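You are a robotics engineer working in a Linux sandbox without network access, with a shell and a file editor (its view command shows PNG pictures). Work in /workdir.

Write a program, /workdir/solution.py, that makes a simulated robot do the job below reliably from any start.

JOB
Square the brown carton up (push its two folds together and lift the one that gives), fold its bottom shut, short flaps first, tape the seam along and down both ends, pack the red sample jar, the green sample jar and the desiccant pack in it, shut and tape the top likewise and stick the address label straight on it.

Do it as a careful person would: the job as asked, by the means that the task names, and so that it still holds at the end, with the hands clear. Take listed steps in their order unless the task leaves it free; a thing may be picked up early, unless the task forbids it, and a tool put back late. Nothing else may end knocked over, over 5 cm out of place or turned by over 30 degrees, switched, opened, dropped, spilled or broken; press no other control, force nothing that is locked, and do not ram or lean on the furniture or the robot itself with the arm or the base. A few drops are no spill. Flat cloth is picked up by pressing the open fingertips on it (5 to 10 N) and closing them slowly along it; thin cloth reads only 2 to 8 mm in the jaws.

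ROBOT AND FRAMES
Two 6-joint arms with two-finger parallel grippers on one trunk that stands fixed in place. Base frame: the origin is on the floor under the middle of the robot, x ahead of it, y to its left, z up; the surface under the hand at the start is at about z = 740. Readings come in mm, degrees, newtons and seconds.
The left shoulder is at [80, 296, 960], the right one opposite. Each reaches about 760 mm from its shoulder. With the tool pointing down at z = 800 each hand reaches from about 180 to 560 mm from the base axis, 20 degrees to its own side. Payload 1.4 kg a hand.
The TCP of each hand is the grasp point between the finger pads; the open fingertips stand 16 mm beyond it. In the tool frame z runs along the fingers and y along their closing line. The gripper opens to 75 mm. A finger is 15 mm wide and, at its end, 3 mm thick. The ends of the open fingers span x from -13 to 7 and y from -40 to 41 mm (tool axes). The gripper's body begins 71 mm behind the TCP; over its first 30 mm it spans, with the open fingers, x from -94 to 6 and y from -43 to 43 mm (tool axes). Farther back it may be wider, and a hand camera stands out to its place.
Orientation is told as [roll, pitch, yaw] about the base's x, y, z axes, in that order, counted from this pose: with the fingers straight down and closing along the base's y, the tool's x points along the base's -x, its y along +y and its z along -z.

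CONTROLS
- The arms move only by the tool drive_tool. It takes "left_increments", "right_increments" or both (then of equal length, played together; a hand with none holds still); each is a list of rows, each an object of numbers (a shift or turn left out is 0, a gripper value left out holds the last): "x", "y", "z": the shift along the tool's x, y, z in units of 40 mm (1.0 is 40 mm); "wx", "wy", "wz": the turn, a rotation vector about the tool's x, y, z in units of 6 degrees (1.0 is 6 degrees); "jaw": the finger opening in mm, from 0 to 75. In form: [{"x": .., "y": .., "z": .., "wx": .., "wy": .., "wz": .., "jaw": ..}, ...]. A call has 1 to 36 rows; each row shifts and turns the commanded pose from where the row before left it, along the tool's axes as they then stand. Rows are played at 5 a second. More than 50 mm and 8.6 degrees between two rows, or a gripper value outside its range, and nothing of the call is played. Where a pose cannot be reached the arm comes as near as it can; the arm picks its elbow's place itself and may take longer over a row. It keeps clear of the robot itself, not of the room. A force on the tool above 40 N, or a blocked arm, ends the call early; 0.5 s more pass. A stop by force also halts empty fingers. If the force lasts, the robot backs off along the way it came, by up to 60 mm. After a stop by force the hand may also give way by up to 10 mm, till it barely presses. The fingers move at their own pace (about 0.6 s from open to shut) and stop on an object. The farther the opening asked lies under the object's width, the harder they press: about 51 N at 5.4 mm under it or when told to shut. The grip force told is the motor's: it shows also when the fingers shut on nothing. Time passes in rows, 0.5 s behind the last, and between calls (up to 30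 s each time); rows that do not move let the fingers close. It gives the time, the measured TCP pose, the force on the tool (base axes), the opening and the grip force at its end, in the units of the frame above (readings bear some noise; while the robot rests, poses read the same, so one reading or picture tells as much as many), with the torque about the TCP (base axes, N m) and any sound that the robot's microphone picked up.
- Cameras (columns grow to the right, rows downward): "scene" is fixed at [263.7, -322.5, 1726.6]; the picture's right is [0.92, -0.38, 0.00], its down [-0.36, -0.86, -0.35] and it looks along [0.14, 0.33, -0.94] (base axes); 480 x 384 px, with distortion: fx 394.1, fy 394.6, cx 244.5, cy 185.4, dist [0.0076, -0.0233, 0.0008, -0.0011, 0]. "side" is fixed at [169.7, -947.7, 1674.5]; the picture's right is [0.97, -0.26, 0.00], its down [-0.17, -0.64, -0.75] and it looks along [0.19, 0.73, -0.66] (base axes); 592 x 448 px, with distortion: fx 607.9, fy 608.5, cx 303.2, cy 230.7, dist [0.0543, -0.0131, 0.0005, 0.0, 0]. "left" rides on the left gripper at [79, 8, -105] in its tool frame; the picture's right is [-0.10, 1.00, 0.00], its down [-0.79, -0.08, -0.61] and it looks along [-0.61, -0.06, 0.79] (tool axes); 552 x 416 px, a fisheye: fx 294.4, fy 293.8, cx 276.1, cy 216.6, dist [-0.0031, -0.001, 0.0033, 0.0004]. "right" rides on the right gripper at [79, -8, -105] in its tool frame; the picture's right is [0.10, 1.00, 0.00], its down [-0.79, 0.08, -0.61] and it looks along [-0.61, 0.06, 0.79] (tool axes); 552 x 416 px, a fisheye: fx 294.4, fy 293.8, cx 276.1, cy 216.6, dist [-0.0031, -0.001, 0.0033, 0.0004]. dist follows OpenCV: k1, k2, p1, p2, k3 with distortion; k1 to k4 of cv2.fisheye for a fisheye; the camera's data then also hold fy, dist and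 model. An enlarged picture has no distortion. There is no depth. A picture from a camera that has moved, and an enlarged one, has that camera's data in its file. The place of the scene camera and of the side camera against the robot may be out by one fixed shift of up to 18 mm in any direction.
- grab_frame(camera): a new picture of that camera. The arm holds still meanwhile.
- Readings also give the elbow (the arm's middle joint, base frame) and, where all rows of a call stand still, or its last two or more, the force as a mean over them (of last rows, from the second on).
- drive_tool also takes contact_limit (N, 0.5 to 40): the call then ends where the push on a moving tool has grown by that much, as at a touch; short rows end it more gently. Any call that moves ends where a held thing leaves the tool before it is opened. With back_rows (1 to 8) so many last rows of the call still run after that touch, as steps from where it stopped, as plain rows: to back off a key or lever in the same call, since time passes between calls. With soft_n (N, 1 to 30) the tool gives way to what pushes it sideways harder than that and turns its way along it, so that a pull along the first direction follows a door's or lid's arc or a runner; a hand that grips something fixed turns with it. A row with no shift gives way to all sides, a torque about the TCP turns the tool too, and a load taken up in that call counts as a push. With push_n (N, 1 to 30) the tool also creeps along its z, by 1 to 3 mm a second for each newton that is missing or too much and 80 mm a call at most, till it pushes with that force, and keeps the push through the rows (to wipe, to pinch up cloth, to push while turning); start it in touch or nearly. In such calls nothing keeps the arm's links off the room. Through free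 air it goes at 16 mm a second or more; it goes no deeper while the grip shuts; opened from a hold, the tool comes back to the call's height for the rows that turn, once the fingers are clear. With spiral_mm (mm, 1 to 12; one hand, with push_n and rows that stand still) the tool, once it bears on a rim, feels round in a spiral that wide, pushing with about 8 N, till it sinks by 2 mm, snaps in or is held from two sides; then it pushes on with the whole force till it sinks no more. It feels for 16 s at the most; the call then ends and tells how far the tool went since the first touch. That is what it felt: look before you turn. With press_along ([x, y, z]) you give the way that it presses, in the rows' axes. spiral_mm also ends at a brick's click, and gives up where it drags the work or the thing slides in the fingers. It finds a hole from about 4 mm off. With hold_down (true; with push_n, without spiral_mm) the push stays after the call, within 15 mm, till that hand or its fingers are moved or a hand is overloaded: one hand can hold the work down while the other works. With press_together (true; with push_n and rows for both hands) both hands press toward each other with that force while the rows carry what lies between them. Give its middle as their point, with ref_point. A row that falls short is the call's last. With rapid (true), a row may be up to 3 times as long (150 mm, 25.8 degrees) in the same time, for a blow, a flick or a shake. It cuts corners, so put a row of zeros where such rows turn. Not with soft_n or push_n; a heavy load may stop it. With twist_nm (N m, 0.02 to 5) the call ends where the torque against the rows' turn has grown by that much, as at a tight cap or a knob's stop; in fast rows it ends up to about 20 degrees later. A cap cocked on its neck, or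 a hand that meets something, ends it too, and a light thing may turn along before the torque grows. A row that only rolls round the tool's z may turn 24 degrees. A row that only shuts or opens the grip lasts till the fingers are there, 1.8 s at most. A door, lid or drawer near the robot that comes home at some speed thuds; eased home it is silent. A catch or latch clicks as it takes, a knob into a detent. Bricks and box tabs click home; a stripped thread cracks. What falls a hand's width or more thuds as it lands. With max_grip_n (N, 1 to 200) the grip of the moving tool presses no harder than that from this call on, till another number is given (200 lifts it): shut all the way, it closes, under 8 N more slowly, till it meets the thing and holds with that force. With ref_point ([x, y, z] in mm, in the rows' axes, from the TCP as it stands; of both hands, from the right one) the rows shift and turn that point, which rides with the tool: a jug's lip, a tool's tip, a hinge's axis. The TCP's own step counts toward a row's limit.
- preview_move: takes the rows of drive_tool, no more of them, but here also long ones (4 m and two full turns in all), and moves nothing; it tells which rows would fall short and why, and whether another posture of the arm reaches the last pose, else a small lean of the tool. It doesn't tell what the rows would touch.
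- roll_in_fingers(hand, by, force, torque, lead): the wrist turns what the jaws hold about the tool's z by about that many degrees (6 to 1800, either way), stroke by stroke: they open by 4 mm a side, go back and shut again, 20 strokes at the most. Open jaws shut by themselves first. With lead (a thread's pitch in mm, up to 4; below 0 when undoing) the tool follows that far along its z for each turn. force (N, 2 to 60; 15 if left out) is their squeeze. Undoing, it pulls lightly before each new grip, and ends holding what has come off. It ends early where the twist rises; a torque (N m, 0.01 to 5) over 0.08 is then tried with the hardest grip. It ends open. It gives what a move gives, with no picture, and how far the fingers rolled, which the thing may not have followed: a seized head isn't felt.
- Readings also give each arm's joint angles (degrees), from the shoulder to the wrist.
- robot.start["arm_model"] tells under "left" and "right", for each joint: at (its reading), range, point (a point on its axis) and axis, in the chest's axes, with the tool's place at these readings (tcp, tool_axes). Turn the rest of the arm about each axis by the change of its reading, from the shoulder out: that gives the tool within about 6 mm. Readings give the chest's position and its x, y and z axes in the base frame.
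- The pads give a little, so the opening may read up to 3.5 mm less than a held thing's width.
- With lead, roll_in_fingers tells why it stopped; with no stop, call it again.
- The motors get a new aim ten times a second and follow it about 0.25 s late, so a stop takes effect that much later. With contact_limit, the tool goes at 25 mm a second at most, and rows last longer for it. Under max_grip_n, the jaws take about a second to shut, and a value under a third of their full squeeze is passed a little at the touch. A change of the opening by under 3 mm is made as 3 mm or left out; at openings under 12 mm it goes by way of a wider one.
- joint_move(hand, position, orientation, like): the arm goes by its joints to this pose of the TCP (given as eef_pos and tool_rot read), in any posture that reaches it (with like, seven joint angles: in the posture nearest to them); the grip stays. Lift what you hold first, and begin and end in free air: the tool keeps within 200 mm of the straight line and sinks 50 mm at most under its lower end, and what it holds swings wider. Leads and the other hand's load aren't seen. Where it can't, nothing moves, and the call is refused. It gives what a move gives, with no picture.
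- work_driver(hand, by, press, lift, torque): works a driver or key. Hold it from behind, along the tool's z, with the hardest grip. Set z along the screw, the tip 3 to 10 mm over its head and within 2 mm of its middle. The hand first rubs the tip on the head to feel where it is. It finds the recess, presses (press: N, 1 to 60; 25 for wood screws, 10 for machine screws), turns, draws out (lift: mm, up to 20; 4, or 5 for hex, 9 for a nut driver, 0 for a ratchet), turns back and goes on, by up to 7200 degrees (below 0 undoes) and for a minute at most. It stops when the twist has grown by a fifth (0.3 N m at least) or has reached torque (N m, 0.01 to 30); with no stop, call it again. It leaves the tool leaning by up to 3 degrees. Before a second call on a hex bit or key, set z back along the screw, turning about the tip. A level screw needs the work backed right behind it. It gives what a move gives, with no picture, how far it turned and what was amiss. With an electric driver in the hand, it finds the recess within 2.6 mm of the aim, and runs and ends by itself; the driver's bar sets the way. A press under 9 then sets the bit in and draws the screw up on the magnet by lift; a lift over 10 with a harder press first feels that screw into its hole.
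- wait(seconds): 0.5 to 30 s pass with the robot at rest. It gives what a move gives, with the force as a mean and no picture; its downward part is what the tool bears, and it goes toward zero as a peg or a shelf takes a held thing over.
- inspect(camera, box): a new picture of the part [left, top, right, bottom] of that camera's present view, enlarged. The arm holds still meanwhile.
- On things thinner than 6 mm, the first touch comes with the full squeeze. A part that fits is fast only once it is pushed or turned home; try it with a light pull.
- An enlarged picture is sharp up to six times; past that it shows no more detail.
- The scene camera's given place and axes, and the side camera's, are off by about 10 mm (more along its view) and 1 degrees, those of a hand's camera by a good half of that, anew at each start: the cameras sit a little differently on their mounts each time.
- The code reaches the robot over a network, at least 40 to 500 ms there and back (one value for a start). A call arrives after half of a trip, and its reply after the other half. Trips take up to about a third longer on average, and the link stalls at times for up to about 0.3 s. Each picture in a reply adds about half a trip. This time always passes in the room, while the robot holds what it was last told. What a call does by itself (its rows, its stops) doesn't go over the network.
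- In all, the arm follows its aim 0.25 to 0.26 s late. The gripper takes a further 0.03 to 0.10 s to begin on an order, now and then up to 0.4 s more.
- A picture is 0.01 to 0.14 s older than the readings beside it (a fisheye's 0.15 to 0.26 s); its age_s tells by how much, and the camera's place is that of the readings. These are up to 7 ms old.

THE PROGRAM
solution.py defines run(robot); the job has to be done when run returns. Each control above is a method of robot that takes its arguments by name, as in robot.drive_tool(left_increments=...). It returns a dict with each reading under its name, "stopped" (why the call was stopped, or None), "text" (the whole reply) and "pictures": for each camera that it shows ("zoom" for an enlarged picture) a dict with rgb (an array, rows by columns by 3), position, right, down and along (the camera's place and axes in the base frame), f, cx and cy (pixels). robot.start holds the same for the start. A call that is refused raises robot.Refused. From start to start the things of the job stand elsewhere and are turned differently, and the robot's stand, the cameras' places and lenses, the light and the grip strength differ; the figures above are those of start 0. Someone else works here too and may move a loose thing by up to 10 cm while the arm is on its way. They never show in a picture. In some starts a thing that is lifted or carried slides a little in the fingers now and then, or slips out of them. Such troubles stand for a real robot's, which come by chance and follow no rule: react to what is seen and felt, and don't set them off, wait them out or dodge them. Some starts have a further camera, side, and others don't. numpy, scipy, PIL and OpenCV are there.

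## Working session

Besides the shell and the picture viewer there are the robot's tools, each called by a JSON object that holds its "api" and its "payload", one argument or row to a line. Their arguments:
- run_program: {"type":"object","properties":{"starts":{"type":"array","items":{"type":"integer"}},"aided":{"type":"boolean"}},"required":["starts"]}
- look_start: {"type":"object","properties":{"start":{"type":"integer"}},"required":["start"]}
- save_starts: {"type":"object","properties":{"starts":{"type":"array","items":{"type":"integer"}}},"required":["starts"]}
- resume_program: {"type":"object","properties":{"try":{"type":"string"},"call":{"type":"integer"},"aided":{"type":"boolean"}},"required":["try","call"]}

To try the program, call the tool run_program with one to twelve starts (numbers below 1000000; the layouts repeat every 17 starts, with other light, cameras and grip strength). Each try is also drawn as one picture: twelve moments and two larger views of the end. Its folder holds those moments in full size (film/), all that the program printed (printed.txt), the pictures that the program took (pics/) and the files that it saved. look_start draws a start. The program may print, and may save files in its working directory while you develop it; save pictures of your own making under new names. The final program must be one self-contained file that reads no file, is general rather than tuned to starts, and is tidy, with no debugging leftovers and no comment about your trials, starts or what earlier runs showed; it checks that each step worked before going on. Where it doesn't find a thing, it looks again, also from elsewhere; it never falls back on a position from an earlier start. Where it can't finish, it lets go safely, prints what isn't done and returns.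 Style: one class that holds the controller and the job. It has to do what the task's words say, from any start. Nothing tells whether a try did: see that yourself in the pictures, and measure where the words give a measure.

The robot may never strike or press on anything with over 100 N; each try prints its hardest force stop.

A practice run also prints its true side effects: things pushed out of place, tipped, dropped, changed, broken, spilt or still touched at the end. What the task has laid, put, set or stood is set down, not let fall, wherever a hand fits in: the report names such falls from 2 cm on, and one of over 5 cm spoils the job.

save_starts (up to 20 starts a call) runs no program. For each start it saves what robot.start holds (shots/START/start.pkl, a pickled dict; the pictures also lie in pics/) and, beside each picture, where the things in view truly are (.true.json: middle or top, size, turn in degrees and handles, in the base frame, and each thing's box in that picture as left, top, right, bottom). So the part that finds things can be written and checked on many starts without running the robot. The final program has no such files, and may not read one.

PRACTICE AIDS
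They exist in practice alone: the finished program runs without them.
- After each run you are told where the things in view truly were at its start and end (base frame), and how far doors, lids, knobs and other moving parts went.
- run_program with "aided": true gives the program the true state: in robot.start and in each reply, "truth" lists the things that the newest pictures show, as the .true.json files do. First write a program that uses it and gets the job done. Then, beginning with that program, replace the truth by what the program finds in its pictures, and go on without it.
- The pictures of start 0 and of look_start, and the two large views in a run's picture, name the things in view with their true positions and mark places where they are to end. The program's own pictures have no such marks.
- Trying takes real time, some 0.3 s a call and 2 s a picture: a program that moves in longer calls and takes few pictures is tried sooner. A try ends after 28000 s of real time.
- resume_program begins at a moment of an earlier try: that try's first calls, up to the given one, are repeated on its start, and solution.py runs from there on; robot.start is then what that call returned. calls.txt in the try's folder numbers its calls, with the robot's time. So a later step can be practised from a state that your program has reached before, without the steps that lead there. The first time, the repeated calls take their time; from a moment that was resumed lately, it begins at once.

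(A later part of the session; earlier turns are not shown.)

```bash
cd /workdir && cat src/c_see.py src/z_tail.py dev/hz.py dev/build.sh dev/go.sh
```

```text
    # ---- cameras

    def shoot(self, name, centre=None, radius=0):
        """A new picture as log brightness and two log colour ratios; enlarged about a point if given."""
        if centre is None:
            reply = self.robot.grab_frame(camera=name)
        else:
            camera = self.view(self.given[name] | {'name': name})
            middle, size = project(camera, centre), vec(*camera['size'])
            half = np.minimum(radius * camera['f'] / norm(centre - camera['position']) * size / size[1], size / 2)
            middle = np.clip(middle, half, size - half)
            reply = self.robot.inspect(camera=name, box=np.r_[middle - half, middle + half].round().astype(int).tolist())
        picture = reply['pictures'][name if centre is None else 'zoom']
        return self.develop(picture, name, self.joints(name) if name in HANDS else None)

    @staticmethod
    def develop(picture, name, joints):
        red, green, blue = np.log(cv2.GaussianBlur(picture['rgb'].astype(np.float32), (0, 0), .7) + 4).transpose(2, 0, 1)
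        light, warm, green = (red + green + blue) / 3, red - blue, green - (red + blue) / 2
        grey = (abs(warm) < .3) & (abs(green) < .2) & (light > np.percentile(light, 30))
        return picture | {'name': name, 'joints': joints, 'light': light,
                          'warm': warm - np.median(warm[grey]), 'green': green - np.median(green[grey])}

    def view(self, picture):
        """The picture with its camera where the calibration says that it truly is."""
        name, position = picture['name'], vec(*picture['position'])
        axes = np.c_[picture['right'], picture['down'], picture['along']]
        if name in HANDS:
            read, true = (forward(name, picture['joints'] + offset) for offset in (0, self.offset[name]))
            turn = true[1] @ read[1].T
            position, axes = true[0] + turn @ (position - read[0]), turn @ axes
        mount = self.mount[name]
        return picture | {'position': position + axes @ mount[:3], 'axes': axes @ turned(mount[3:])}

    @staticmethod
    def rim(boxes, spacing):
        """Points along the boards' long edges: board, place and direction in the board's frame."""
        index, places, directions = [], [], []
        for i, half in enumerate(boxes[2]):
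            for axis in (0, 2):
                count = int(2 * half[axis] / spacing)
                for face, end in ((1, 1), (1, -1), (-1, 1), (-1, -1)):
                    place = np.full((count, 3), float(end))
                    place[:, axis], place[:, 1] = (np.arange(count) + .5) / count * 2 - 1, face
                    index.append(np.full(count, i))
                    places.append(place * half)
                    directions.append(np.tile(np.eye(3)[axis], (count, 1)))
        return map(np.concatenate, (index, places, directions))

    @staticmethod
    def spots(boxes, index, places):
        return boxes[0][index] + np.einsum('nij,nj->ni', boxes[1][index], places)

    def outline(self, camera, boxes, spacing=10):
        """Points of the boards' silhouette, their pixels and their outward normals."""
        index, places, directions = self.rim(boxes, spacing)
        points = self.spots(boxes, index, places)
        directions = np.einsum('nij,nj->ni', boxes[1][index], directions)
        rays = points - camera['position']
        out = np.cross(rays / norm(rays)[:, None], directions)
        keep = (norm(out) > .25) & (rays @ camera['axes'][:, 2] > .3 * norm(rays))
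        out *= (np.sign((out * (points - boxes[0][index])).sum(1)) / np.maximum(norm(out), 1e-6))[:, None]
        for beyond in (.3, 4):
            keep &= np.isinf(cast(boxes, camera['position'], rays + out * beyond)[0])
        pixels = project(camera, points)
        normals = (project(camera, points + directions) - pixels)[:, ::-1] * (1, -1)
        normals *= (np.sign((normals * (project(camera, points + out) - pixels)).sum(1)) / (norm(normals) + 1e-9))[:, None]
        return index[keep], places[keep], pixels[keep], normals[keep]

    @staticmethod
    def border(camera, pixels, normals, reach):
        """How far along each normal card gives way to grey; nan where it does not."""
        t = np.arange(-reach - 5, reach + 5.1, .5)
        lines = pixels[:, None] + normals[:, None] * t[:, None]
        warm, light = sample(camera['warm'], lines), sample(camera['light'], lines)
        inside = warm[(warm > .35) & (warm < 1)]
        if len(inside) < 20:
            return np.full(len(pixels), np.nan)
        warm = warm / np.median(inside)
        lit = light > np.nanpercentile(light[:, -6:], 70) - .85
        k = np.arange(9, len(t) - 10)
        edge = ((warm[:, k] > .5) & (warm[:, k + 1] <= .5) & (abs(warm[:, k - 8] - 1.1) < .45) & (warm[:, k + 9] < .33)
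                & lit[:, k + 6] & lit[:, k + 9])
        i, j = np.arange(len(pixels)), k[np.where(edge, abs(t[k]), np.inf).argmin(1)]
        return np.where(edge.any(1), t[j] + .5 * (warm[i, j] - .5) / (warm[i, j] - warm[i, j + 1] + 1e-9), np.nan)

    def track(self, scene, prior, sigma, reaches=(30, 16, 8, 4, 3)):
        """Fit x so that the silhouettes of scene(x), a list of (camera, boxes), lie on the pictures'
        edges.  Returns x and for each picture the share of its silhouette that agrees."""
        x, sigma = vec(*prior), vec(*sigma)

        def misses(x):
            return [((project(camera, self.spots(boxes, index, places)) - pixels) * normals).sum(1)
                    for (camera, boxes), (index, places, pixels, normals) in zip(scene(x), matches)]

        for reach in reaches:
            matches, counts = [], []
            for camera, boxes in scene(x):
                index, places, pixels, normals = self.outline(camera, boxes)
                shift = self.border(camera, pixels, normals, reach)
                found = np.isfinite(shift)
                matches.append([a[found] for a in (index, places, pixels + normals * shift[:, None], normals)])
                counts.append(max(len(found), 1))
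            miss = np.concatenate(misses(x))
            slope = np.array([np.concatenate(misses(x + .01 * e)) - miss for e in np.diag(sigma)]).T / .01
            change = np.zeros(len(x))
            for scale in np.geomspace(reach, max(reach / 5, .8), 6):
                weight = (1 + ((miss + slope @ change) / scale) ** 2) ** -2 / max(scale, 1.5) ** 2
                change = -np.linalg.solve(slope.T @ (slope * weight[:, None]) + np.eye(len(x)),
                                          slope.T @ (weight * miss) + (x - prior) / sigma)
            x = x + change * sigma
        return x, vec(*[(abs(miss) < 2).sum() / count for miss, count in zip(misses(x), counts)])

    @staticmethod
    def overhead(camera, centre, half, height, scale):
        """The picture redrawn on a level plane, with x down the rows and y along the columns."""
        x, y = (centre[k] + scale * np.arange(-int(half[k] / scale), int(half[k] / scale) + 1) for k in (0, 1))
        points = np.stack(np.broadcast_arrays(x[:, None], y[None], height), -1)
        pixels = project(camera, points)
        light, warm, green = (sample(camera[k], pixels).astype(np.float32) for k in ('light', 'warm', 'green'))
        grey = (abs(warm) < .15) & (abs(green) < .1) & (light > np.nanpercentile(light, 25))
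        light = light - (np.median(light[grey]) if grey.any() else 0)
        colours = {'card': ramp(warm, .25, .45) * ramp(warm, 1.05, .85) * ramp(green, -.2, -.1),
                   'orange': ramp(warm, .85, 1.1) * ramp(green, -.25, -.1),
                   'red': ramp(warm, .5, .8) * ramp(green, -.15, -.3),
                   'green': ramp(green, .15, .3),
                   'blue': ramp(warm, -.35, -.55) * ramp(light, -1.3, -1),
                   'white': ramp(light, .08, .22) * ramp(abs(warm), .4, .25),
                   'dark': ramp(light, -.45, -.7) * ramp(warm, .4, .25)}
        return points, {name: np.nan_to_num(image).astype(np.float32) for name, image in colours.items()}

    def match(self, camera, centre, half, height, parts, headings, scale=1.5, without=()):
        """Best place and heading of a flat template, and its score of at most 1.  Each part is
        (colour, weight, x, y, half length, half width); a half width of None makes a disc."""
        points, colours = self.overhead(camera, centre, half, height, scale)
        for boxes in without:
            hidden = np.isfinite(cast(boxes, camera['position'], points.reshape(-1, 3) - camera['position'])[0])
            colours = {name: image * ~hidden.reshape(image.shape) for name, image in colours.items()}
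        size = int(max(np.hypot(abs(p[2]) + p[4], abs(p[3]) + (p[5] or p[4])) for p in parts) / scale) + 1
        u, v = np.mgrid[-size:size + 1, -size:size + 1] * scale

        def score(heading):
            c, s = cs(heading)
            kernels = {part[0]: 0 for part in parts}
            for colour, weight, x, y, length, width in parts:
                a, b = c * u + s * v - x, c * v - s * u - y
                depth = length - np.hypot(a, b) if width is None else np.minimum(length - abs(a), width - abs(b))
                kernels[colour] += weight * ramp(depth, -scale / 2, scale / 2).astype(np.float32)
            total = sum(cv2.filter2D(colours[name], -1, kernel, borderType=cv2.BORDER_CONSTANT)
                        for name, kernel in kernels.items())
            total = cv2.GaussianBlur(total, (0, 0), 1.5) / sum(np.maximum(k, 0).sum() for k in kernels.values())
            return total.max(), heading, points[np.unravel_index(total.argmax(), total.shape)][:2]

        best = max(map(score, headings), key=lambda result: result[0])
        if len(headings) > 1:
            step = headings[1] - headings[0]
            best = max(map(score, best[1] + step * np.linspace(-.8, .8, 9)), key=lambda result: result[0])
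        return vec(*best[2], best[1]), best[0]

    # ---- finding things

    @staticmethod
    def lying(x, y, heading, shear=2, flaps=np.zeros((2, 4))):
        """The carton on its front wall, its tube along the heading."""
        return panels(vec(x, y, TABLE + CARD + 80 * cs(shear)[1]), rz(heading) @ np.c_[EY, EZ, EX], shear, flaps)

    def search_flat(self, camera):
        """Rough place of the flat carton; its two slots tell which way round it lies."""
        parts = [('card', 2, 0, 0, 130, 195), ('card', -1, 0, 0, 150, 215)]
        place, score = self.match(camera, (480, -150), (380, 480), TABLE + 8, parts, range(-90, 90, 5), 4)
        if score < .5:
            raise RuntimeError('the flat carton is not in view')
        place = self.track(lambda x: [(camera, self.lying(*x))], place, (20, 20, 5), (12, 6, 3))[0]

        def slot(side):
            lines = np.array([[(x, 35 * side + y, 0) for y in (-12, 0, 12)] for x in (-120, -100, -80, 80, 100, 120)])
            light = sample(camera['light'], project(camera, vec(*place[:2], TABLE + 8) + lines @ rz(place[2]).T))
            return np.nanmean(light @ (1, -2, 1))

        return vec(*place[:2], wrap(place[2] + 180 * (slot(-1) > slot(1))))

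    def vantage_points(self, hand, place, count):
        """Widely differing postures from which a hand's camera sees the flat carton."""
        centre, found = vec(*place[:2], TABLE), []
        other = self.body(OTHER[hand], self.joints(OTHER[hand]))
        corners = centre + np.array([(x, y, 0) for x in (-130, 130) for y in (-195, 195)]) @ rz(place[2]).T
        for _ in range(20000):
            heading, pitch, roll, away, nod = self.random.uniform((0, 0, 0, 330, 5), (360, 55, 360, 470, 18))
            lens = aim(heading, pitch, roll)
            eye = centre - lens[:, 2] * away
            lens = lens @ ry(-nod)
            seen = (corners - eye) @ lens
            if (abs(np.degrees(np.arctan2(seen[:, :2], seen[:, 2:]))) > (38, 48)).any():
                continue
            waypoint = way(eye, lens @ ry(37.7), at=vec(79, 0, -105))
            q, margin = self.solve(hand, waypoint)
            if margin > 8:
                body = self.body(hand, q, 0)
                if min(*self.gaps(body, self.things.values()), self.apart(body, other)) > 40:
                    found.append((q, waypoint))
            if len(found) == 150:
                break
        chosen = found[:1]
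        while len(chosen) < count:
            chosen.append(max(found, key=lambda a: min(norm(a[0] - b[0]) for b in chosen)))
        return [waypoint for q, waypoint in sorted(chosen, key=lambda a: a[0][5])]

    def adjust(self, pictures, place):
        """Fit joint offsets, camera mounts and the flat carton's place to the pictures."""
        def scene(x):
            self.offset = {LEFT: x[3:9], RIGHT: x[9:15]}
            self.mount = {LEFT: x[15:21], RIGHT: x[21:27], 'scene': x[27:]}
            boxes = self.lying(*x[:3])
            return [(self.view(picture), boxes) for picture in pictures]

        sigma = [30, 30, 3] + [.8, 1, 1.5, 3, 3, 3] * 2 + [4, 4, 5, .5, .5, .5] * 2 + [14, 14, 18, 1, 1, 1]
        x, shares = self.track(scene, np.r_[place, np.zeros(30)], sigma, (60, 45, 30, 16, 8, 4, 3, 3))
        scene(x)
        self.resync_targets()
        return x[:3], shares

    def calibrate(self):
        """Find the readings' and the cameras' errors with the flat carton as the target."""
        for hand in (RIGHT, LEFT):
            self.park(hand)
            self.anchor(hand)
        for _ in range(3):
            place = self.search_flat(self.view(self.shoot('scene')))
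            self.things['placard'] = box((max(690, place[0] + 170) + 150, -100, 900), 0, (150, 600, 200))
            pictures = []
            for hand in HANDS:
                for waypoint in self.vantage_points(hand, place, 7):
                    self.transit(hand, waypoint, jaw=0, step=45)
                    pictures.append(self.shoot(hand))
                self.park(hand)
            pictures.append(self.shoot('scene', vec(*place[:2], TABLE), 290))
            self.flat, shares = self.adjust(pictures, place)
            if np.sort(shares)[1] > .4 and shares[-1] > .5:
                return
        raise RuntimeError('the cameras could not be calibrated')

    def find(self, name, camera, near=None):
        """Place (x, y, heading) of a jar, the desiccant pack, the label or the tape gun, or None."""
        jar = TABLE + 30, [(name, 1.5, 0, 0, 25, None), (name, -.5, 0, 0, 40, None)], [0], .45
        height, parts, headings, least = {
            'red': jar, 'green': jar,
            'pack': (TABLE + 22, [('white', 2, 0, 0, 45, 24), ('white', -1, 0, 0, 57, 36)], range(0, 180, 6), .45),
            'label': (TABLE + 75, [('white', 2, 0, 0, 57, 38), ('white', -1, 0, 0, 69, 50),
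                                   ('dark', .5, 26, 0, 60, 59), ('dark', -.5, 0, 0, 57, 38)], range(-60, 60, 4), .45),
            'gun': (TABLE + 50, [('blue', 3, 2, 0, 62, 11), ('blue', 1, 129.5, 26.5, 33, None),
                                 ('orange', .5, 129.5, 26.5, 54, None), ('orange', -.5, 129.5, 26.5, 33, None)],
                    range(-60, 100, 4), .5)}[name]
        centre, half = ((480, -530), (330, 260)) if name == 'gun' else ((500, 130), (320, 330))
        if near is not None:
            centre, half = near[:2], (300, 300) if name == 'gun' else (170, 170)
        without = [self.things[key] for key in ('feeder', 'placard') if name == 'pack' and key in self.things]
        place, score = self.match(camera, centre, half, height, parts, headings, without=without)
        return place if score > least else None

    def note(self, name, place):
        """Remember where a thing is, also as an obstacle."""
        self.place[name] = place
        ahead, half = {'label': ((14, 0, 0), (73, 60, 38)), 'pack': ((0, 0, 0), (45, 24, 12)),
                       'gun': ((94, 17, 0), (155, 64, 30))}.get(name, ((0, 0, 0), (24, 24, 20)))
        centre = vec(*place[:2], TABLE + half[2]) + rz(place[2]) @ ahead
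        self.things['feeder' if name == 'label' else name] = box(centre, place[2], half)

    def look_from_above(self, hand, spot, height=290):
        """A picture from a hand's camera above a spot on the table."""
        options = [way(vec(*spot[:2], TABLE + height) - rz(heading) @ (back, 0, 0), aim(heading, pitch), at=vec(79, 0, -105))
                   for pitch, back in ((-15, 30), (-8, 70), (0, 110), (10, 160), (20, 220))
                   for heading in np.degrees(np.arctan2(spot[1] - 300 * SIDE[hand], spot[0] - 60)) + vec(0, 90, -90)]
        self.transit(hand, next((w for w in options if self.solve(hand, w)[1] > 3), options[-3]), jaw=75)
        return self.view(self.shoot(hand))

    def survey(self):
        """Find the label, the goods and the gun, from the scene camera and else from the hands."""
        missing = ['label', 'red', 'green', 'pack', 'gun']
        looks = [(None, None), (RIGHT, (480, -520)), (LEFT, (470, 170)), (LEFT, (400, 270)), (LEFT, (520, 60)),
                 (RIGHT, (400, -560)), (RIGHT, (550, -460))]
        for hand, spot in looks:
            wanted = [name for name in missing if (name == 'gun') == (hand == RIGHT)]
            if wanted:
                camera = self.look_from_above(hand, spot, 350) if hand else self.view(self.shoot('scene', vec(490, 140, TABLE), 330))
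                for name in wanted:
                    place = self.find(name, camera) if name != 'pack' or 'label' not in missing else None
                    if place is not None:
                        self.note(name, place)
                        missing.remove(name)
        if missing:
            raise RuntimeError('not found: ' + ', '.join(missing))
        del self.things['anything']
        self.things['carton'] = self.lying(*self.flat)


def run(robot):
    with warnings.catch_warnings():
        warnings.simplefilter('ignore')
        Packer(robot).work()
"practice harness around packer.Packer: logs, saved states, truth"
import pickle, builtins, copy, sys, traceback, time, os, warnings
import numpy as np
from packer import *
warnings.simplefilter('ignore'); np.set_printoptions(precision=1,suppress=True,linewidth=220)
def log(*a):
    with open('log.txt','a') as f: builtins.print(*a,file=f)
class Link:
    def __init__(s,robot): s.r=robot; s.start=robot.start; s.Refused=robot.Refused; s.n=0; s.truth={}; s.seen=[]; s.absorb(robot.start); s.t=0
    def absorb(s,r):
        if r.get('truth'): s.seen=[t['name'] for t in r['truth']]; s.truth.update({t['name'].replace('brown carton ','').replace('brown ',''):t|{'n':s.n} for t in r['truth']})
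    def __getattr__(s,k):
        def f(**a):
            r=getattr(s.r,k)(**a); s.n+=1; s.absorb(r); s.t=r.get('time_s',s.t); x=r.get('text','')
            if 'out of reach' in x: log(f'#{s.n} SHORT',x[x.find('out of reach')-11:][:170].split('\n')[0])
            if r.get('stopped'): log(f'#{s.n} STOP',r['stopped'][:150])
            for w in('sound','heard','microphone'):
                if w in x.lower(): log(f'#{s.n} SOUND',[l for l in x.split('\n') if w in l.lower()][0][:120]); break
            return r
        return f
class Dev(Packer):
    def __init__(g,robot): super().__init__(Link(robot)); g.shots=[]
    def mark(g,name):
        d={k:v for k,v in g.__dict__.items() if k not in('robot','shots','clouds')}; d['reading']={k:v for k,v in g.reading.items() if k!='pictures'}
        pickle.dump((d,g.robot.n,g.robot.truth),open(f'at_{name}.pkl','wb')); log(f'== {name} call {g.robot.n} t={g.robot.t}')
    def resume(g,run,name):
        d,g.robot.n,g.robot.truth=pickle.load(open(f'/workdir/runs/{run}/at_{name}.pkl','rb')); g.__dict__.update(d)
        if hasattr(g.robot.r,'adopt'): g.robot.r.adopt(g)
    def shoot(g,*a,**k):
        p=super().shoot(*a,**k); g.shots.append((g.robot.n,{k:v for k,v in p.items() if k not in('light','warm','green')},copy.deepcopy(g.robot.truth))); return p
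    def T(g,n): return g.robot.truth.get(n)
    def angs(g,tag='',fresh=True):
        if fresh and g.robot.truth: g.robot.grab_frame(camera='scene')
        o=[''.join(w[0] for w in n.split())+'='+str(round(t['now'])) for n,t in sorted(g.robot.truth.items()) if 'now' in t and t['n']==g.robot.n and n not in('back wall',) and (abs(t['now'])>1.5)]
        c=g.T('carton'); log(f'#{g.robot.n}',tag,*o,(c['centre'],c['yaw'],c['tilt']) if c and c['n']==g.robot.n else '')
    def st(g,h,tag=''):
        p,R=g.pose(h); t=g.target[h]; log(f"#{g.robot.n} {tag} {h[0]} tip={g.point(h)} e={p-t[0]} er={rotvec(R@t[1].T)} F={vec(*g.reading[h+'_ft_force'])} w={g.width(h)}")
    def steps(g,*names):
        try:
            for n in names:
                if callable(n): n(g); g.mark(n.__name__)
                else: getattr(g,n)(); g.mark(n)
        except Exception as e: log(''.join(traceback.format_exc().splitlines(True)[-7:])); g.mark('failed')
        pickle.dump(g.shots,open('shots.pkl','wb'))
#!/bin/bash
cd /workdir; cat src/[a-z]_*.py > dev/packer.py
#!/bin/bash
# last run's log and montage
cd /workdir; W=${W:-200} bash dev/show.sh "$@"
```

```bash
cd /workdir && cat dev/job.py dev/rig.py dev/show.sh; cat /tmp/t1.py
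```

```text
from plan import *
I3=np.eye(3)
class Job(Plan):
    def world(g):
        O=g.mem['obst']
        for n,half in(('red sample jar',(25,25,20)),('green sample jar',(25,25,20)),('desiccant pack',(45,24,12))):
            t=T(g,n)
            if t: O[n]=(A(*t['centre']),Rz(t['yaw']),A(*half))
        t=T(g,'address label')
        if t and 'feeder' not in O: C=Rz(t['yaw']+90); O['feeder']=(A(*t['centre'][:2],777)+C@A(15,0,0),C,A(74,60,38))
        O.setdefault('gun',(A(460,-490,769),Rz(10),A(170,70,30)))
    def box(g):
        P={n:T(g,n) for n in('brown carton','back wall','left wall','right wall')}
        return {n:A(*t['centre']) for n,t in P.items() if t}
    def fit(g):
        "truth: centre, axes (x to the left wall, y to the back wall, z to the top)"
        P=g.box(); u=P['left wall']-P['right wall']; v=P['back wall']-P['brown carton']; c=(P['left wall']+P['right wall'])/2
        u/=np.linalg.norm(u); v-=u*(u@v); v/=np.linalg.norm(v); return c,np.c_[u,v,np.cross(u,v)]
    def lying(g):
        t=T(g,'brown carton'); return A(*t['centre'][:2],740),t['yaw']+90
    def lock(g,end=85):
        o,hd=g.lying(); C=Rz(hd); W=lambda a,b,z:o+C@A(a,b,z)
        def flap(f,r=62,off=4,F=0):
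            c,s=cs(f); return tp('left',W(-47-r*c-off*s,115-r*s+off*c,42),aim(hd-80+60*f/90,60,65+20*f/90),C@A(s,-c,0)*F)
        g.move(left=flap(0,off=20))
        for a,b in((0,20),(25,50),(55,end)):
            g.move(left=[flap(f,F=min(5.5,2+f/5)) for f in np.linspace(a,b,5)],step=8); g.pic('scene'); g.st('left'); log(C.T@(tip(g,'left')-W(-47,115,0))); angs(g)
        g.move(left=[flap(a) for a in(end-25,end-45)]+[flap(0,off=25)],step=20)
        g.move(left=(g.cmd['left'][0]+A(0,0,70),None),right=(g.cmd['right'][0]+A(0,-30,70),None),step=12); g.pic('scene'); angs(g)
    def quarter(g,c0,c1,hd,half,lift,F=10,d0=27,d1=114):
        "squeeze at c0, roll a quarter turn about y, set down at c1"
        C=Rz(hd); RL=C@Ry(-20)@Rx(-45)@D0; n=C[:,1]
        def pose(c,f,out,F):
            R=C@Ry(d0+(d1-d0)*f)@Rz(-38)@Rx(90)@D0
            return tp('left',c+n*(half+out),RL,-n*F),tp('right',c-n*(half+out),R,n*F,(2,0,16))
        def go(L,**k): g.move(left=[p[0] for p in L],right=[p[1] for p in L],**k)
        a=pose(c0,0,35,0); g.goto(left=a[0],right=a[1],jaw={'left':0,'right':75})
        go([pose(c0,0,-2,0)],step=6); go([pose(c0,0,0,F)],step=6); g.pic('side'); g.st('left'); g.st('right'); angs(g)
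        up=lambda f:A(*(c0+(c1-c0)*f)[:2],lift)
        go([pose(up(0),0,0,F)],step=15); g.pic('side'); angs(g)
        go([pose(up(f),f,0,F) for f in np.linspace(0,1,7)[1:]],step=15,turn=5); g.pic('side'); g.st('left'); g.st('right'); angs(g)
        go([pose(c1-A(0,0,4),1,0,F)],step=8); g.pic('side'); angs(g)
        go([pose(c1-A(0,0,4),1,0,0),pose(c1,1,35,0)],step=8); g.pic('side'); angs(g); log(g.box())
    def stand(g,c1):
        o,hd=g.lying(); rw=T(g,'right wall')['now']; C=Rz(hd); c,s=cs(rw)
        c0=o+C@A(0,-80*c,3.4+80*s); G=A(-108,24-80*c,80*s+1.7); RG=aim(-42,80,90); RP=aim(-42,68,90)
        g.mem['obst']['box']=(c0,C,A(131,119+80*c,84))
        g.goto(right=(A(330,-420,930),aim(0,15)),left=(c0+C@(G+A(-68,25,8)),C@aim(-42,62,90)),jaw=60); g.st('left')
        g.move(left=(c0+C@(G+A(0,0,5)),C@RP),step=15); g.pic('left'); g.jaw('left',0,2); g.mem['jaw']['left']=0; g.st('left'); g.pic('side'); angs(g)
        def pose(f,up):
            B=Rz(hd+(90-hd)*f**1.5)@Ry(90*f); c,s=cs(90*f)
            P=A(*(c0+(c1-c0)*f)[:2],740+84*c+131*s+up)+A(-25,45,0)*np.sin(np.pi*f)
            return P+B@G,B@RG
        g.move(left=[pose(f,18) for f in np.linspace(0.05,.5,6)],step=15,turn=5); g.pic('side'); angs(g)
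        g.move(left=[pose(f,18) for f in np.linspace(.6,1,5)],step=15,turn=5); g.pic('side'); g.st('left'); angs(g)
        g.move(left=pose(1,-3),step=6); g.st('left'); g.jaw('left',45,2); g.mem['jaw']['left']=45
        p,R=g.cmd['left']; g.move(left=(p+A(-20,0,60),R),step=15); g.pic('side'); angs(g); log(g.fit())
    def upright(g,near):
        "truth: centre and seam heading (closest to near) of the standing box"
        if type(g.robot).__name__=='Fake' and 'fc' in g.mem: return g.mem['fc'],g.mem.get('fa',near)
        P=g.box(); a=T(g,'brown carton')['yaw']; a=(a-near+90)%180-90+near
        c=(P['left wall']+P['right wall'])/2 if 'left wall' in P and 'right wall' in P else (P['brown carton']+P['back wall'])/2 if 'back wall' in P else A(*T(g,'inside')['top'])
        return c[:2],a
    def setbox(g,c,a,top): g.mem['obst']['box']=(A(*c,(740+top)/2),Rz(a),A(125,88,(top-740)/2))
    def park(g,h):
        s=1 if h=='left' else -1; g.goto(**{h:(A(300,330 if s>0 else -430,960),aim(0,15))})
    def turn(g,a0,a1,c1,zh):
        g.pic('scene'); c0,a0=g.upright(a0); g.setbox(c0,a0,zh+80)
        def pose(f,up,k):
            a=a0+(a1-a0)*f; return A(*(c0+(c1-c0)*f),up)+Rz(a)@A(k[1],k[2],zh+55),aim(a+k[4],k[3])
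        off=lambda P:(P[0]+A(0,0,55)-P[1][:,2]*20,P[1])
        K=[(h,x,y,p,r) for h in H for x in(-50,-25,0,25) for y in(82,-82) for p in(20,30,40,50,60) for r in(0,180)]
        sc=lambda k:min(min(ik(k[0],*P)[1] for P in[pose(f,6,k) for f in np.linspace(0,1,6)]+[off(pose(f,0,k)) for f in(0,1)]),15)-abs(k[1])/50
        k=max(K,key=sc); h=k[0]; log('turn by',k,sc(k))
        g.park(H[h=='left']); g.goto(**{h:off(pose(0,0,k))},jaw=60); g.move(**{h:pose(0,0,k)},step=15); g.jaw(h,0,2); g.st(h)
        g.move(**{h:[pose(f,6,k) for f in np.linspace(0,1,10)]+[pose(1,-2,k)]},step=15,turn=6); g.st(h); g.jaw(h,50,2); g.mem['jaw'][h]=50
        g.move(**{h:off(pose(1,0,k))},step=20); g.mem.update(fc=c1,fa=a1); g.pic('scene'); c,a=g.upright(a1); log('turned',c,a); angs(g); g.setbox(c,a,zh+80)
    def pair(g,near,half,zh,rest,end,M,pitch,r=62,skew=(0,0)):
        "fold the flaps that stand to the left and right"
        c,a=g.upright(near); C=Rz(a-90*(near>45))
        def pose(h,f,off,F,pi):
            s=1 if h=='left' else -1; k,n=cs(f)
            return tp(h,A(*c,zh)+C@A(0,s*(half-r*n+off*k),r*k+off*n),C@aim(-90*s+skew[int(s<0)],pi),C@A(0,-s*k,-n)*F)
        g.goto(right=pose('right',rest[1]/2,45,0,pitch[0]),left=pose('left',rest[0]/2,45,0,pitch[0]),jaw=0)
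        for fs in(np.linspace(0,.3,5),np.linspace(.37,.65,5),np.linspace(.72,1,5)):
            g.move(**{h:[pose(h,q+(end-q)*f,4,min(1,.3+f*3)*M/r,pitch[0]+(pitch[1]-pitch[0])*f) for f in fs] for h,q in zip(H,rest)},step=8); g.pic('side'); angs(g)
            log([C.T@(tip(g,h)-A(*c,zh)) for h in H],g.force('left'),g.force('right'))
        g.move(**{h:[pose(h,end-20,4,0,pitch[1]),pose(h,end-40,10,0,pitch[1]),pose(h,end-50,45,0,pitch[1])] for h in H},step=15); g.pic('scene'); angs(g)
    def pin(g,c,a,zh,s,f,u=92,F=0,pitch=68,up=0):
        "left hand on the long flap of side s, at the end that a points to"
        C=Rz(a); B=Rx(s*f)
        return bear('left',A(*c,zh+up)+C@(A(0,s*80,0)+B@A(u,s*1.7,55)),C@B@aim(180,pitch),(0,0,-F),(0,0,0),C@A(s*(.5-F*.055*np.sin(np.radians(f)))*(F>0),0,0))
    def grip(g,h,w,n=2): g.jaw(h,w,n); g.mem['jaw'][h]=w
    def tuck(g,zh,a1,c1):
        "hold the short flaps down, roll the long flaps over them, turn the box"
        c,a=g.upright(90); C=Rz(a); g.setbox(c,a,zh+80); L,R='left','right'
        pin=lambda f,**k:g.pin(c,a,zh,-1,f,**k)
        wed=lambda z,p,F=0,v=55:tp('right',A(*c,z)+C@A(0,v,0),aim(a-90,p),(0,0,-F))
        g.goto(left=pin(0,u=170),right=wed(zh+110,20,v=30),jaw={'left':50,'right':75})
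        g.move(right=[wed(zh+60,8,v=45),wed(zh+30,4),wed(zh-28,4,6)],step=12); angs(g)
        g.move(left=pin(0),step=15); g.grip(L,0)
        g.move(left=[pin(f,F=5) for f in(0,10,20,33)],turn=4,step=8)
        g.move(left=[pin(f,F=5) for f in(36,42,50)],right=[wed(zh+10,6),wed(zh+55,10,v=50),wed(zh+110,20,v=35)],turn=5,step=15)
        g.park(R); g.move(left=[pin(76,F=4),pin(60,F=2),pin(40)],turn=5,step=8)
        g.move(left=[g.pin(c+(c1-c)*f,a+(a1-a)*f,zh,-1,40,up=8) for f in np.linspace(0,1,6)]+[g.pin(c1,a1,zh,-1,40,up=-2)],turn=5,step=15)
        g.mem.update(fc=c1,fa=a1); g.pic('scene'); angs(g)
    def second(g,zh,a):
        c,a=g.upright(a); C=Rz(a); g.setbox(c,a,zh+70); L,R='left','right'; c1,a1=g.mem['fc'],g.mem['fa']
        def top(f,off=4,F=0): return tp(R,A(*c,zh)+C@(A(-45,-80,0)+Rx(-f)@A(0,-off,55)),Rz(20)@Ry(-22)@Rz(60)@D0,C@Rx(-f+6)@A(0,F,0))
        g.move(left=[g.pin(c1,a1,zh,-1,f,F=4) for f in(45,62)],turn=5,step=8)
        g.goto(right=top(62,62),jaw=0); g.move(right=[top(60),top(60,F=4)],step=12); g.pic('side'); angs(g)
        g.grip(L,24); g.move(left=g.pin(c1,a1,zh,-1,62,u=165),step=20); angs(g)
        g.move(right=[top(f,F=F) for f,F in((70,7),(80,9),(90,11))],step=8); g.pic('side'); angs(g); log(C.T@(tip(g,R)-A(*c,zh)))
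        c,a=g.upright(a); pin=lambda f,**k:g.pin(c,a,zh,1,f,pitch=50,**k); g.setbox(c,a,zh+70)
        g.goto(left=pin(0,u=175,up=20),jaw=50); g.move(left=pin(0),step=15); g.grip(L,0); g.st(L)
        g.move(left=[pin(f,F=4) for f in(0,20,40,60,78)],turn=5,step=8); g.pic('side'); angs(g)
        g.move(left=[pin(60,F=2),pin(40)],right=[top(70,F=2),top(48,40)],turn=5,step=12); g.grip(L,30); g.move(left=pin(40,u=170,up=15),step=20)
        g.park(R); g.pic('scene'); angs(g); g.setbox(*g.upright(a),zh+60)
    def gun(g):
        t=T(g,'blue tape gun')
        if t and 'handles' in t and type(g.robot).__name__!='Fake': g.mem['gunat']=(A(*t['handles'][0][:2],769),t['yaw'])
        else: log('gun not seen',t)
        return g.mem.get('gunat',(A(347,-519,769),10))
    def setgun(g,p,a): g.mem['obst']['gun']=(p+Rz(a)@A(95,15,0),Rz(a),A(158,66,30))
    def grab(g,p,R):
        g.goto(right=(p+A(0,0,85),R),jaw=62); g.move(right=(p,R),step=10,hold=1); g.st('right'); g.jaw('right',0,3); g.mem['jaw']['right']=0; g.st('right')
    def drop(g):
        g.jaw('right',62,3); g.mem['jaw']['right']=62; g.rel('right',A(0,0,85),step=15)
    def swing(g,a1):
        p,a=g.gun(); g.setgun(p,a); g.grab(p,Rz(a)@GG); c=p+Rz(a)@A(129.5,26.5,0)
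        def pose(b,z,w): return bear('right',c-Rz(b)@A(129.5,26.5,0)+A(0,0,z),Rz(b)@GG,(0,0,w),GG.T@GCOM)
        g.move(right=[pose(a,10,4.3),pose(a1,10,4.3),pose(a1,0,0)],step=8,turn=4); g.drop(); g.mem['gunat']=(c-Rz(a1)@A(129.5,26.5,0),a1); g.pic('right'); log(g.gun()); g.setgun(*g.gun())
    def gp(g,P,Rg,F=(0,0,0)):
        return bearw('right',np.array(P,float)-Rg@(ROLLER-GX),Rg@GR,[(GR.T@(GCOM-GX),(0,0,4.3)),(GR.T@(ROLLER-GX),F)])
    def rol(g):
        p,R=g.pose('right'); return p+R@GR.T@(ROLLER-GX)
    def fetch(g):
        p,a=g.gun(); g.mem['gun']=(p,a); g.grab(p+Rz(a)@GX,Rz(a)@GR)
        g.move(right=g.gp(p+Rz(a)@ROLLER+A(0,0,90),Rz(a)),step=12); del g.mem['obst']['gun']
        L=[(x,y,z) for x,y in[(129.5+54*cs(k)[0],26.5+54*cs(k)[1]) for k in range(0,360,30)]+[(-60,0),(200,-45),(247,-32),(235,-45),(225,-5),(160,-40),(100,-30)] for z in(-29,29)]
        g.mem['load']['right']=(np.array(L)-GX)@GR; g.pic('side'); log(T(g,'blue tape gun'))
    def press(g,c,a,zt,x=-75,F=17):
        C=Rz(a); R=C@aim(0,32); W=lambda z,y=0:A(*c,zt)+C@A(x,y,z)
        g.goto(left=tp('left',W(100,-4),R),jaw=75); g.move(left=tp('left',W(50,-4),R),step=12); g.pic('left'); log(C.T@(tip(g,'left')-W(0)))
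        g.move(left=[tp('left',W(50*(1-f),-4*(1-f)),R,(0,0,-F*f)) for f in np.linspace(.2,1,5)],step=10); angs(g)
        g.move(left=[tp('left',W(0),R,(0,0,-k)) for k in(F+5,F+5,F)],step=10,jaw=45); g.pic('left'); g.st('left'); log(C.T@(tip(g,'left')-W(0))); angs(g)
GR=Rz(180)@Ry(22)@D0; GX=A(35,0,0)
import numpy as np, cv2, time, pickle, builtins
from kin import *
np.set_printoptions(precision=1,suppress=True,linewidth=200)
H=('left','right')
def log(*a):
    with open('log.txt','a') as f: builtins.print(*a,file=f)
def A(*a): return np.array(a,float)
def frame(z,y=None,x=None):
    z=np.asarray(z,float);z=z/np.linalg.norm(z)
    if y is not None:
        y=np.asarray(y,float);y=y-z*(y@z);y/=np.linalg.norm(y);x=np.cross(y,z)
    else:
        x=np.asarray(x,float);x=x-z*(x@z);x/=np.linalg.norm(x);y=np.cross(z,x)
    return np.c_[x,y,z]
def ang(A,B): return np.degrees(Rot.from_matrix(A.T@B).magnitude())
def lerp(a,b,t): return a[0]+(b[0]-a[0])*t, a[1]@Rot.from_rotvec(Rot.from_matrix(a[1].T@b[1]).as_rotvec()*t).as_matrix()
class Rig:
    def __init__(s,robot,cmd=None):
        s.robot=robot; s.mem={}; s.n=0; s.r=robot.start; s.cmd={h:s.pose(h) for h in H}; s.truth=robot.start.get('truth'); s.cams=dict(robot.start.get('pictures',{}))
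    def pose(s,h): return np.array(s.r[h+'_eef_pos'],float),rpy2R(s.r[h+'_tool_rot'])
    def force(s,h): return np.array(s.r.get(h+'_mean force',s.r[h+'_ft_force']),float)
    def take(s,r):
        if 'left_eef_pos' in r: s.r=r
        if r.get('truth'): s.truth=r['truth']
        s.n=getattr(s,'n',0)+1; s.save()
        return r
    def save(s): pickle.dump({k:v for k,v in s.r.items() if k not in('pictures',)}|{'truth':s.truth,'cmd':s.cmd,'mem':s.mem},open(f'st{s.n}.pkl','wb'))
    def resume(s,run,n):
        d=pickle.load(open(f'/workdir/runs/{run}/st{n}.pkl','rb')); s.cmd=d['cmd']; s.mem=d['mem']; s.n=n; s.truth=s.truth or d['truth']
        if type(s.robot).__name__=='Fake': s.robot.P=dict(s.cmd); s.robot.r.update(d); s.truth=d['truth']; s.r=d
    def st(s,h,tag=''):
        tag=f'#{s.n} {tag}'
        p,R=s.pose(h);c=s.cmd[h]
        log(f"{tag} t={s.r['time_s']} {h[0]} p={p} e={p-c[0]} er={np.degrees(Rot.from_matrix(R@c[1].T).as_rotvec())} F={s.force(h)} w={s.r[h+'_grip_width']} {(s.r['stopped'] or '')[:70]}")
    def play(s,paths,jaw=None,**kw):
        "paths: hand -> list of poses"
        n=len(next(iter(paths.values())))
        for h,P in paths.items():
            for p,R in P:
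                q,m=ik(h,p,R)
                if m<0.5: log('UNREACHABLE',h,p,R2rpy(R),q); raise RuntimeError('unreachable')
        for i in range(0,n,36):
            args={}
            for h,P in paths.items():
                a=s.cmd[h];rows=[]
                for b in P[i:i+36]:
                    row=dict(zip(('x','y','z','wx','wy','wz'),map(float,[*(a[1].T@(b[0]-a[0])/40),*(np.degrees(Rot.from_matrix(a[1].T@b[1]).as_rotvec())/6)])))
                    j=jaw.get(h) if isinstance(jaw,dict) else jaw
                    if j is not None: row['jaw']=float(j)
                    rows.append(row);a=b
                args[h+'_increments']=rows
            r=s.take(s.robot.drive_tool(**args,**kw))
            if 'out of reach' in r['text']: log('SHORT',r['text'][r['text'].find('out of reach')-11:][:200].split('\n')[0])
            if r['stopped']:
                log('STOP',r['stopped'])
                for h in H: s.cmd[h]=s.pose(h)
                s.save(); return r
            for h,P in paths.items(): s.cmd[h]=P[i:i+36][-1]
            s.save()
        return r
    def move(s,step=30,turn=7,hold=0,jaw=None,**kw):
        "left/right: a pose or a list of poses"
        tg={h:kw.pop(h) for h in H if h in kw}
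        tg={h:(t if isinstance(t,list) else [t]) for h,t in tg.items()}
        paths={h:[] for h in tg}; cur=dict(s.cmd)
        for k in range(len(next(iter(tg.values())))):
            w={h:(cur[h][0] if t[k][0] is None else np.array(t[k][0],float),cur[h][1] if t[k][1] is None else t[k][1]) for h,t in tg.items()}
            n=max(int(np.ceil(max(np.linalg.norm(t[0]-cur[h][0])/step-1e-6,ang(t[1],cur[h][1])/turn-1e-6,1))) for h,t in w.items())
            for h in w: paths[h]+=[lerp(cur[h],w[h],(i+1)/n) for i in range(n)]; cur[h]=w[h]
        for h in tg: paths[h]+=[cur[h]]*hold
        return s.play(paths,jaw,**kw)
    def rel(s,h,d,**kw): return s.move(**{h:(s.cmd[h][0]+d,None)},**kw)
    def jaw(s,h,w,n=3,**kw):
        return s.take(s.robot.drive_tool(**{h+'_increments':[{'jaw':float(w)}]*n},**kw))
    def jmove(s,h,p,R):
        q,m=ik(h,p,R)
        if m<.5: log('UNREACHABLE',h,p,q); raise RuntimeError('unreachable')
        r=s.take(s.robot.joint_move(hand=h,position=[float(v) for v in p],orientation=[float(v) for v in R2rpy(R)],like=[float(v) for v in (q[0],q[1],0,*q[2:])]))
        s.cmd[h]=(np.array(p,float),R); s.save(); return r
    def pic(s,cam):
        s.cams[cam]=s.take(s.robot.grab_frame(camera=cam))['pictures'][cam]; return s.cams[cam]
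    def zoomat(s,cam,P,half):
        P=np.array(P,float)
        c=s.cams.get(cam) if cam not in H else None
        c=c or s.pic(cam)
        u=project(c,np.array([P],float))[0]; hh,ww=c['rgb'].shape[:2]
        d=half*c['f']/np.linalg.norm(P-c['position'])
        b=[max(0,u[0]-d),max(0,u[1]-d*.8),min(ww,u[0]+d),min(hh,u[1]+d*.8)]
        return s.take(s.robot.inspect(camera=cam,box=[int(v) for v in b]))['pictures']['zoom']
def project(c,P):
    X=(P-c['position'])@np.c_[c['right'],c['down'],c['along']]
    K=np.array([[c['f'],0,c['cx']],[0,c.get('fy',c['f']),c['cy']],[0,0,1]])
    if c.get('model')=='fisheye':
        r=np.hypot(X[:,0],X[:,1]);t=np.arctan2(r,X[:,2]);k=c['dist']
        t=t*(1+k[0]*t**2+k[1]*t**4+k[2]*t**6+k[3]*t**8)
        return X[:,:2]*(t/np.maximum(r,1e-9))[:,None]*[K[0,0],K[1,1]]+K[:2,2]
    return cv2.projectPoints(X.reshape(-1,1,3),np.zeros(3),np.zeros(3),K,np.array(c.get('dist',[0.]*5),float))[0].reshape(-1,2)
def T(g,name):
    for t in g.truth or []:
        if t['name']==name or t['name']=='brown carton '+name: return t
def angs(g,tag=''):
    o=[]
    for n in('right wall','left wall','back wall','left bottom flap','right bottom flap','front bottom flap','back bottom flap','left top flap','right top flap','front top flap','back top flap'):
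        t=T(g,n)
        if t: o.append(''.join(w[0] for w in n.split())+'='+str(int(t['now'])))
    c=T(g,'brown carton')
    log(f'#{g.n}',tag,' '.join(o),(c['centre'],c['yaw'],c['tilt']) if c else None)
KJ=np.array([80,80,80,10,10,10.])
def bear(h,p,R,F,at=(0,0,16),M=(0,0,0)):
    "pose to command so that the tool stands at p,R while it pushes with F at the tool point at"
    q,m=ik(h,p,R); F=np.array(F,float)
    w=np.r_[F,np.cross(R@np.array(at,float)/1000,F)+M]
    return fk(h,q+np.degrees(jac(h,q).T@w/KJ))
def tipat(P,R,tip=(-3,0,16)): return np.array(P,float)-R@np.array(tip,float)
def tip(g,h,t=(-3,0,16)):
    p,R=g.pose(h); return p+R@np.array(t,float)
def tp(h,P,R,F=(0,0,0),t=(-3,0,16)): return bear(h,tipat(P,R,t),R,F,t)
def jgo(g,step=35,turn=7.5,hold=0,jaw=None,**kw):
    "joint-space interpolation played as rows"
    tg={h:kw.pop(h) for h in H if h in kw}; Q={}
    for h,t in tg.items():
        q,m=ik(h,*t)
        if m<.5: log('UNREACHABLE',h,t[0],q); raise RuntimeError('unreachable')
        Q[h]=(ik(h,*g.cmd[h])[0],q)
    n=1
    while True:
        P={h:[fk(h,a+(b-a)*i/n) for i in range(n+1)] for h,(a,b) in Q.items()}
        if all(np.linalg.norm(a[0]-b[0])<=step and ang(a[1],b[1])<=turn for p in P.values() for a,b in zip(p,p[1:])): break
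        n+=1
    return g.play({h:p[1:]+[p[-1]]*hold for h,p in P.items()},jaw,**kw)
def bearw(h,p,R,loads):
    "loads: (tool point, force that the tool exerts there)"
    q,m=ik(h,p,R); w=np.zeros(6)
    for at,F in loads: F=np.array(F,float); w+=np.r_[F,np.cross(R@np.array(at,float)/1000,F)]
    return fk(h,q+np.degrees(jac(h,q).T@w/KJ))
GG=Ry(-25)@D0; ROLLER=A(235.5,-32.5,0); GCOM=A(115,10,0)
def U(hd,lean,side=0): return Rz(hd)@Rx(90+side)@Rz(-(90-lean))
def gunp(P,Rg,F=(0,0,0)):
    R=Rg@GG; return bearw('right',np.array(P,float)-Rg@ROLLER,R,[(GG.T@GCOM,(0,0,4.3)),(GG.T@ROLLER,F)])
def roller(g):
    p,R=g.pose('right'); return p+R@GG.T@ROLLER
def cs(a): return np.cos(np.radians(a)),np.sin(np.radians(a))
def aim(hd,pitch,roll=0):
    "tool pointing at heading hd, pitch deg from straight down, rolled about own z"
    return Rz(hd)@Ry(-pitch)@D0@Rz(roll)
#!/bin/bash
# show.sh [cols] [scale] [glob]: log + montage of the last run
rm -f /tmp/m.png; d=$(ls -d /workdir/runs/* | tail -1); echo $d; cut -c1-${W:-400} $d/log.txt; cd $d/pics; f=$(ls ${3:-*}.png | grep -v ^000); [ -n "$f" ] && python3 /workdir/dev/mont.py /tmp/m.png ${1:-3} ${2:-0.8} $f
import sys,os; sys.path.insert(0,'/workdir/dev'); os.chdir('/tmp')
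from hz import *
import kin
q=vec(20,30,100,-20,70,40)
for h in HANDS:
    a=forward(h,q); b=kin.fk(h,q); print(a[0]-b[0],abs(a[1]-b[1]).max(),inverse(h,*a[:2])[0]-q, abs(np.r_[np.cross(a[3],a[0]-a[2]).T/1000,a[3].T]-kin.jac(h,q)).max())
class R: Refused=Exception
NM={'red':'red sample jar','green':'green sample jar','pack':'desiccant pack','label':'address label','gun':'blue tape gun'}
for s in(0,3,8):
    t0,o=pickle.load(open(f'/workdir/runs/043_start{s}/cal.pkl','rb')); R.start=pickle.load(open(f'/workdir/shots/{s}/start.pkl','rb'))
    tr={t['name']:t for d in o for t in d['truth']}; t=tr['brown carton']; true=vec(*(vec(*t['centre'])+rz(t['yaw'])@vec(80,0,0))[:2],t['yaw']+90)
    P=[Packer.develop(d['pic'],d['h'].replace('zoom','scene'),d['q'][d['h']] if d['h'] in HANDS else None) for d in o]; ref=None
    for sel in(list(range(2,34)),list(range(2,9))+list(range(18,25)),list(range(11,18))+list(range(27,34))):
        g=Packer(R); t1=time.time(); pl=g.search_flat(g.view(P[0])); t2=time.time(); x,sh=g.adjust([P[i] for i in sel]+[P[1]],pl)
        Q=[(d['h'],d['q'][d['h']]) for d in o if d['h'] in HANDS]; tips=[forward(h,q+g.offset[h]) for h,q in Q]; ref=ref or tips
        print(s,pl-true,x-true,g.offset[LEFT],g.offset[RIGHT],np.sort(sh)[:2].round(2).tolist(),'tip diff',np.mean([norm(a[0]-b[0]) for a,b in zip(ref,tips)]).round(1),np.mean([norm(rotvec(a[1].T@b[1])) for a,b in zip(ref,tips)]).round(2),round(t2-t1,1),round(time.time()-t2,1))
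    print(g.mount)
    cam=g.view(P[0])
    for n in('label','red','green','pack'):
        t1=time.time(); p=g.find(n,cam); t=tr[NM[n]]; print('  ',n,None if p is None else (p[:2]-t['centre'][:2],round(wrap(p[2]-t['yaw']-90*(n=='label'),180))),round(time.time()-t1,1))
        if p is not None: g.note(n,p)
    t=tr[NM['gun']]; print('  gun',[(p[:2]-t['handles'][0][:2],round(p[2]-t['yaw'],1)) for p in[g.find('gun',g.view(P[i])) for i in range(18,26)] if p is not None])
```

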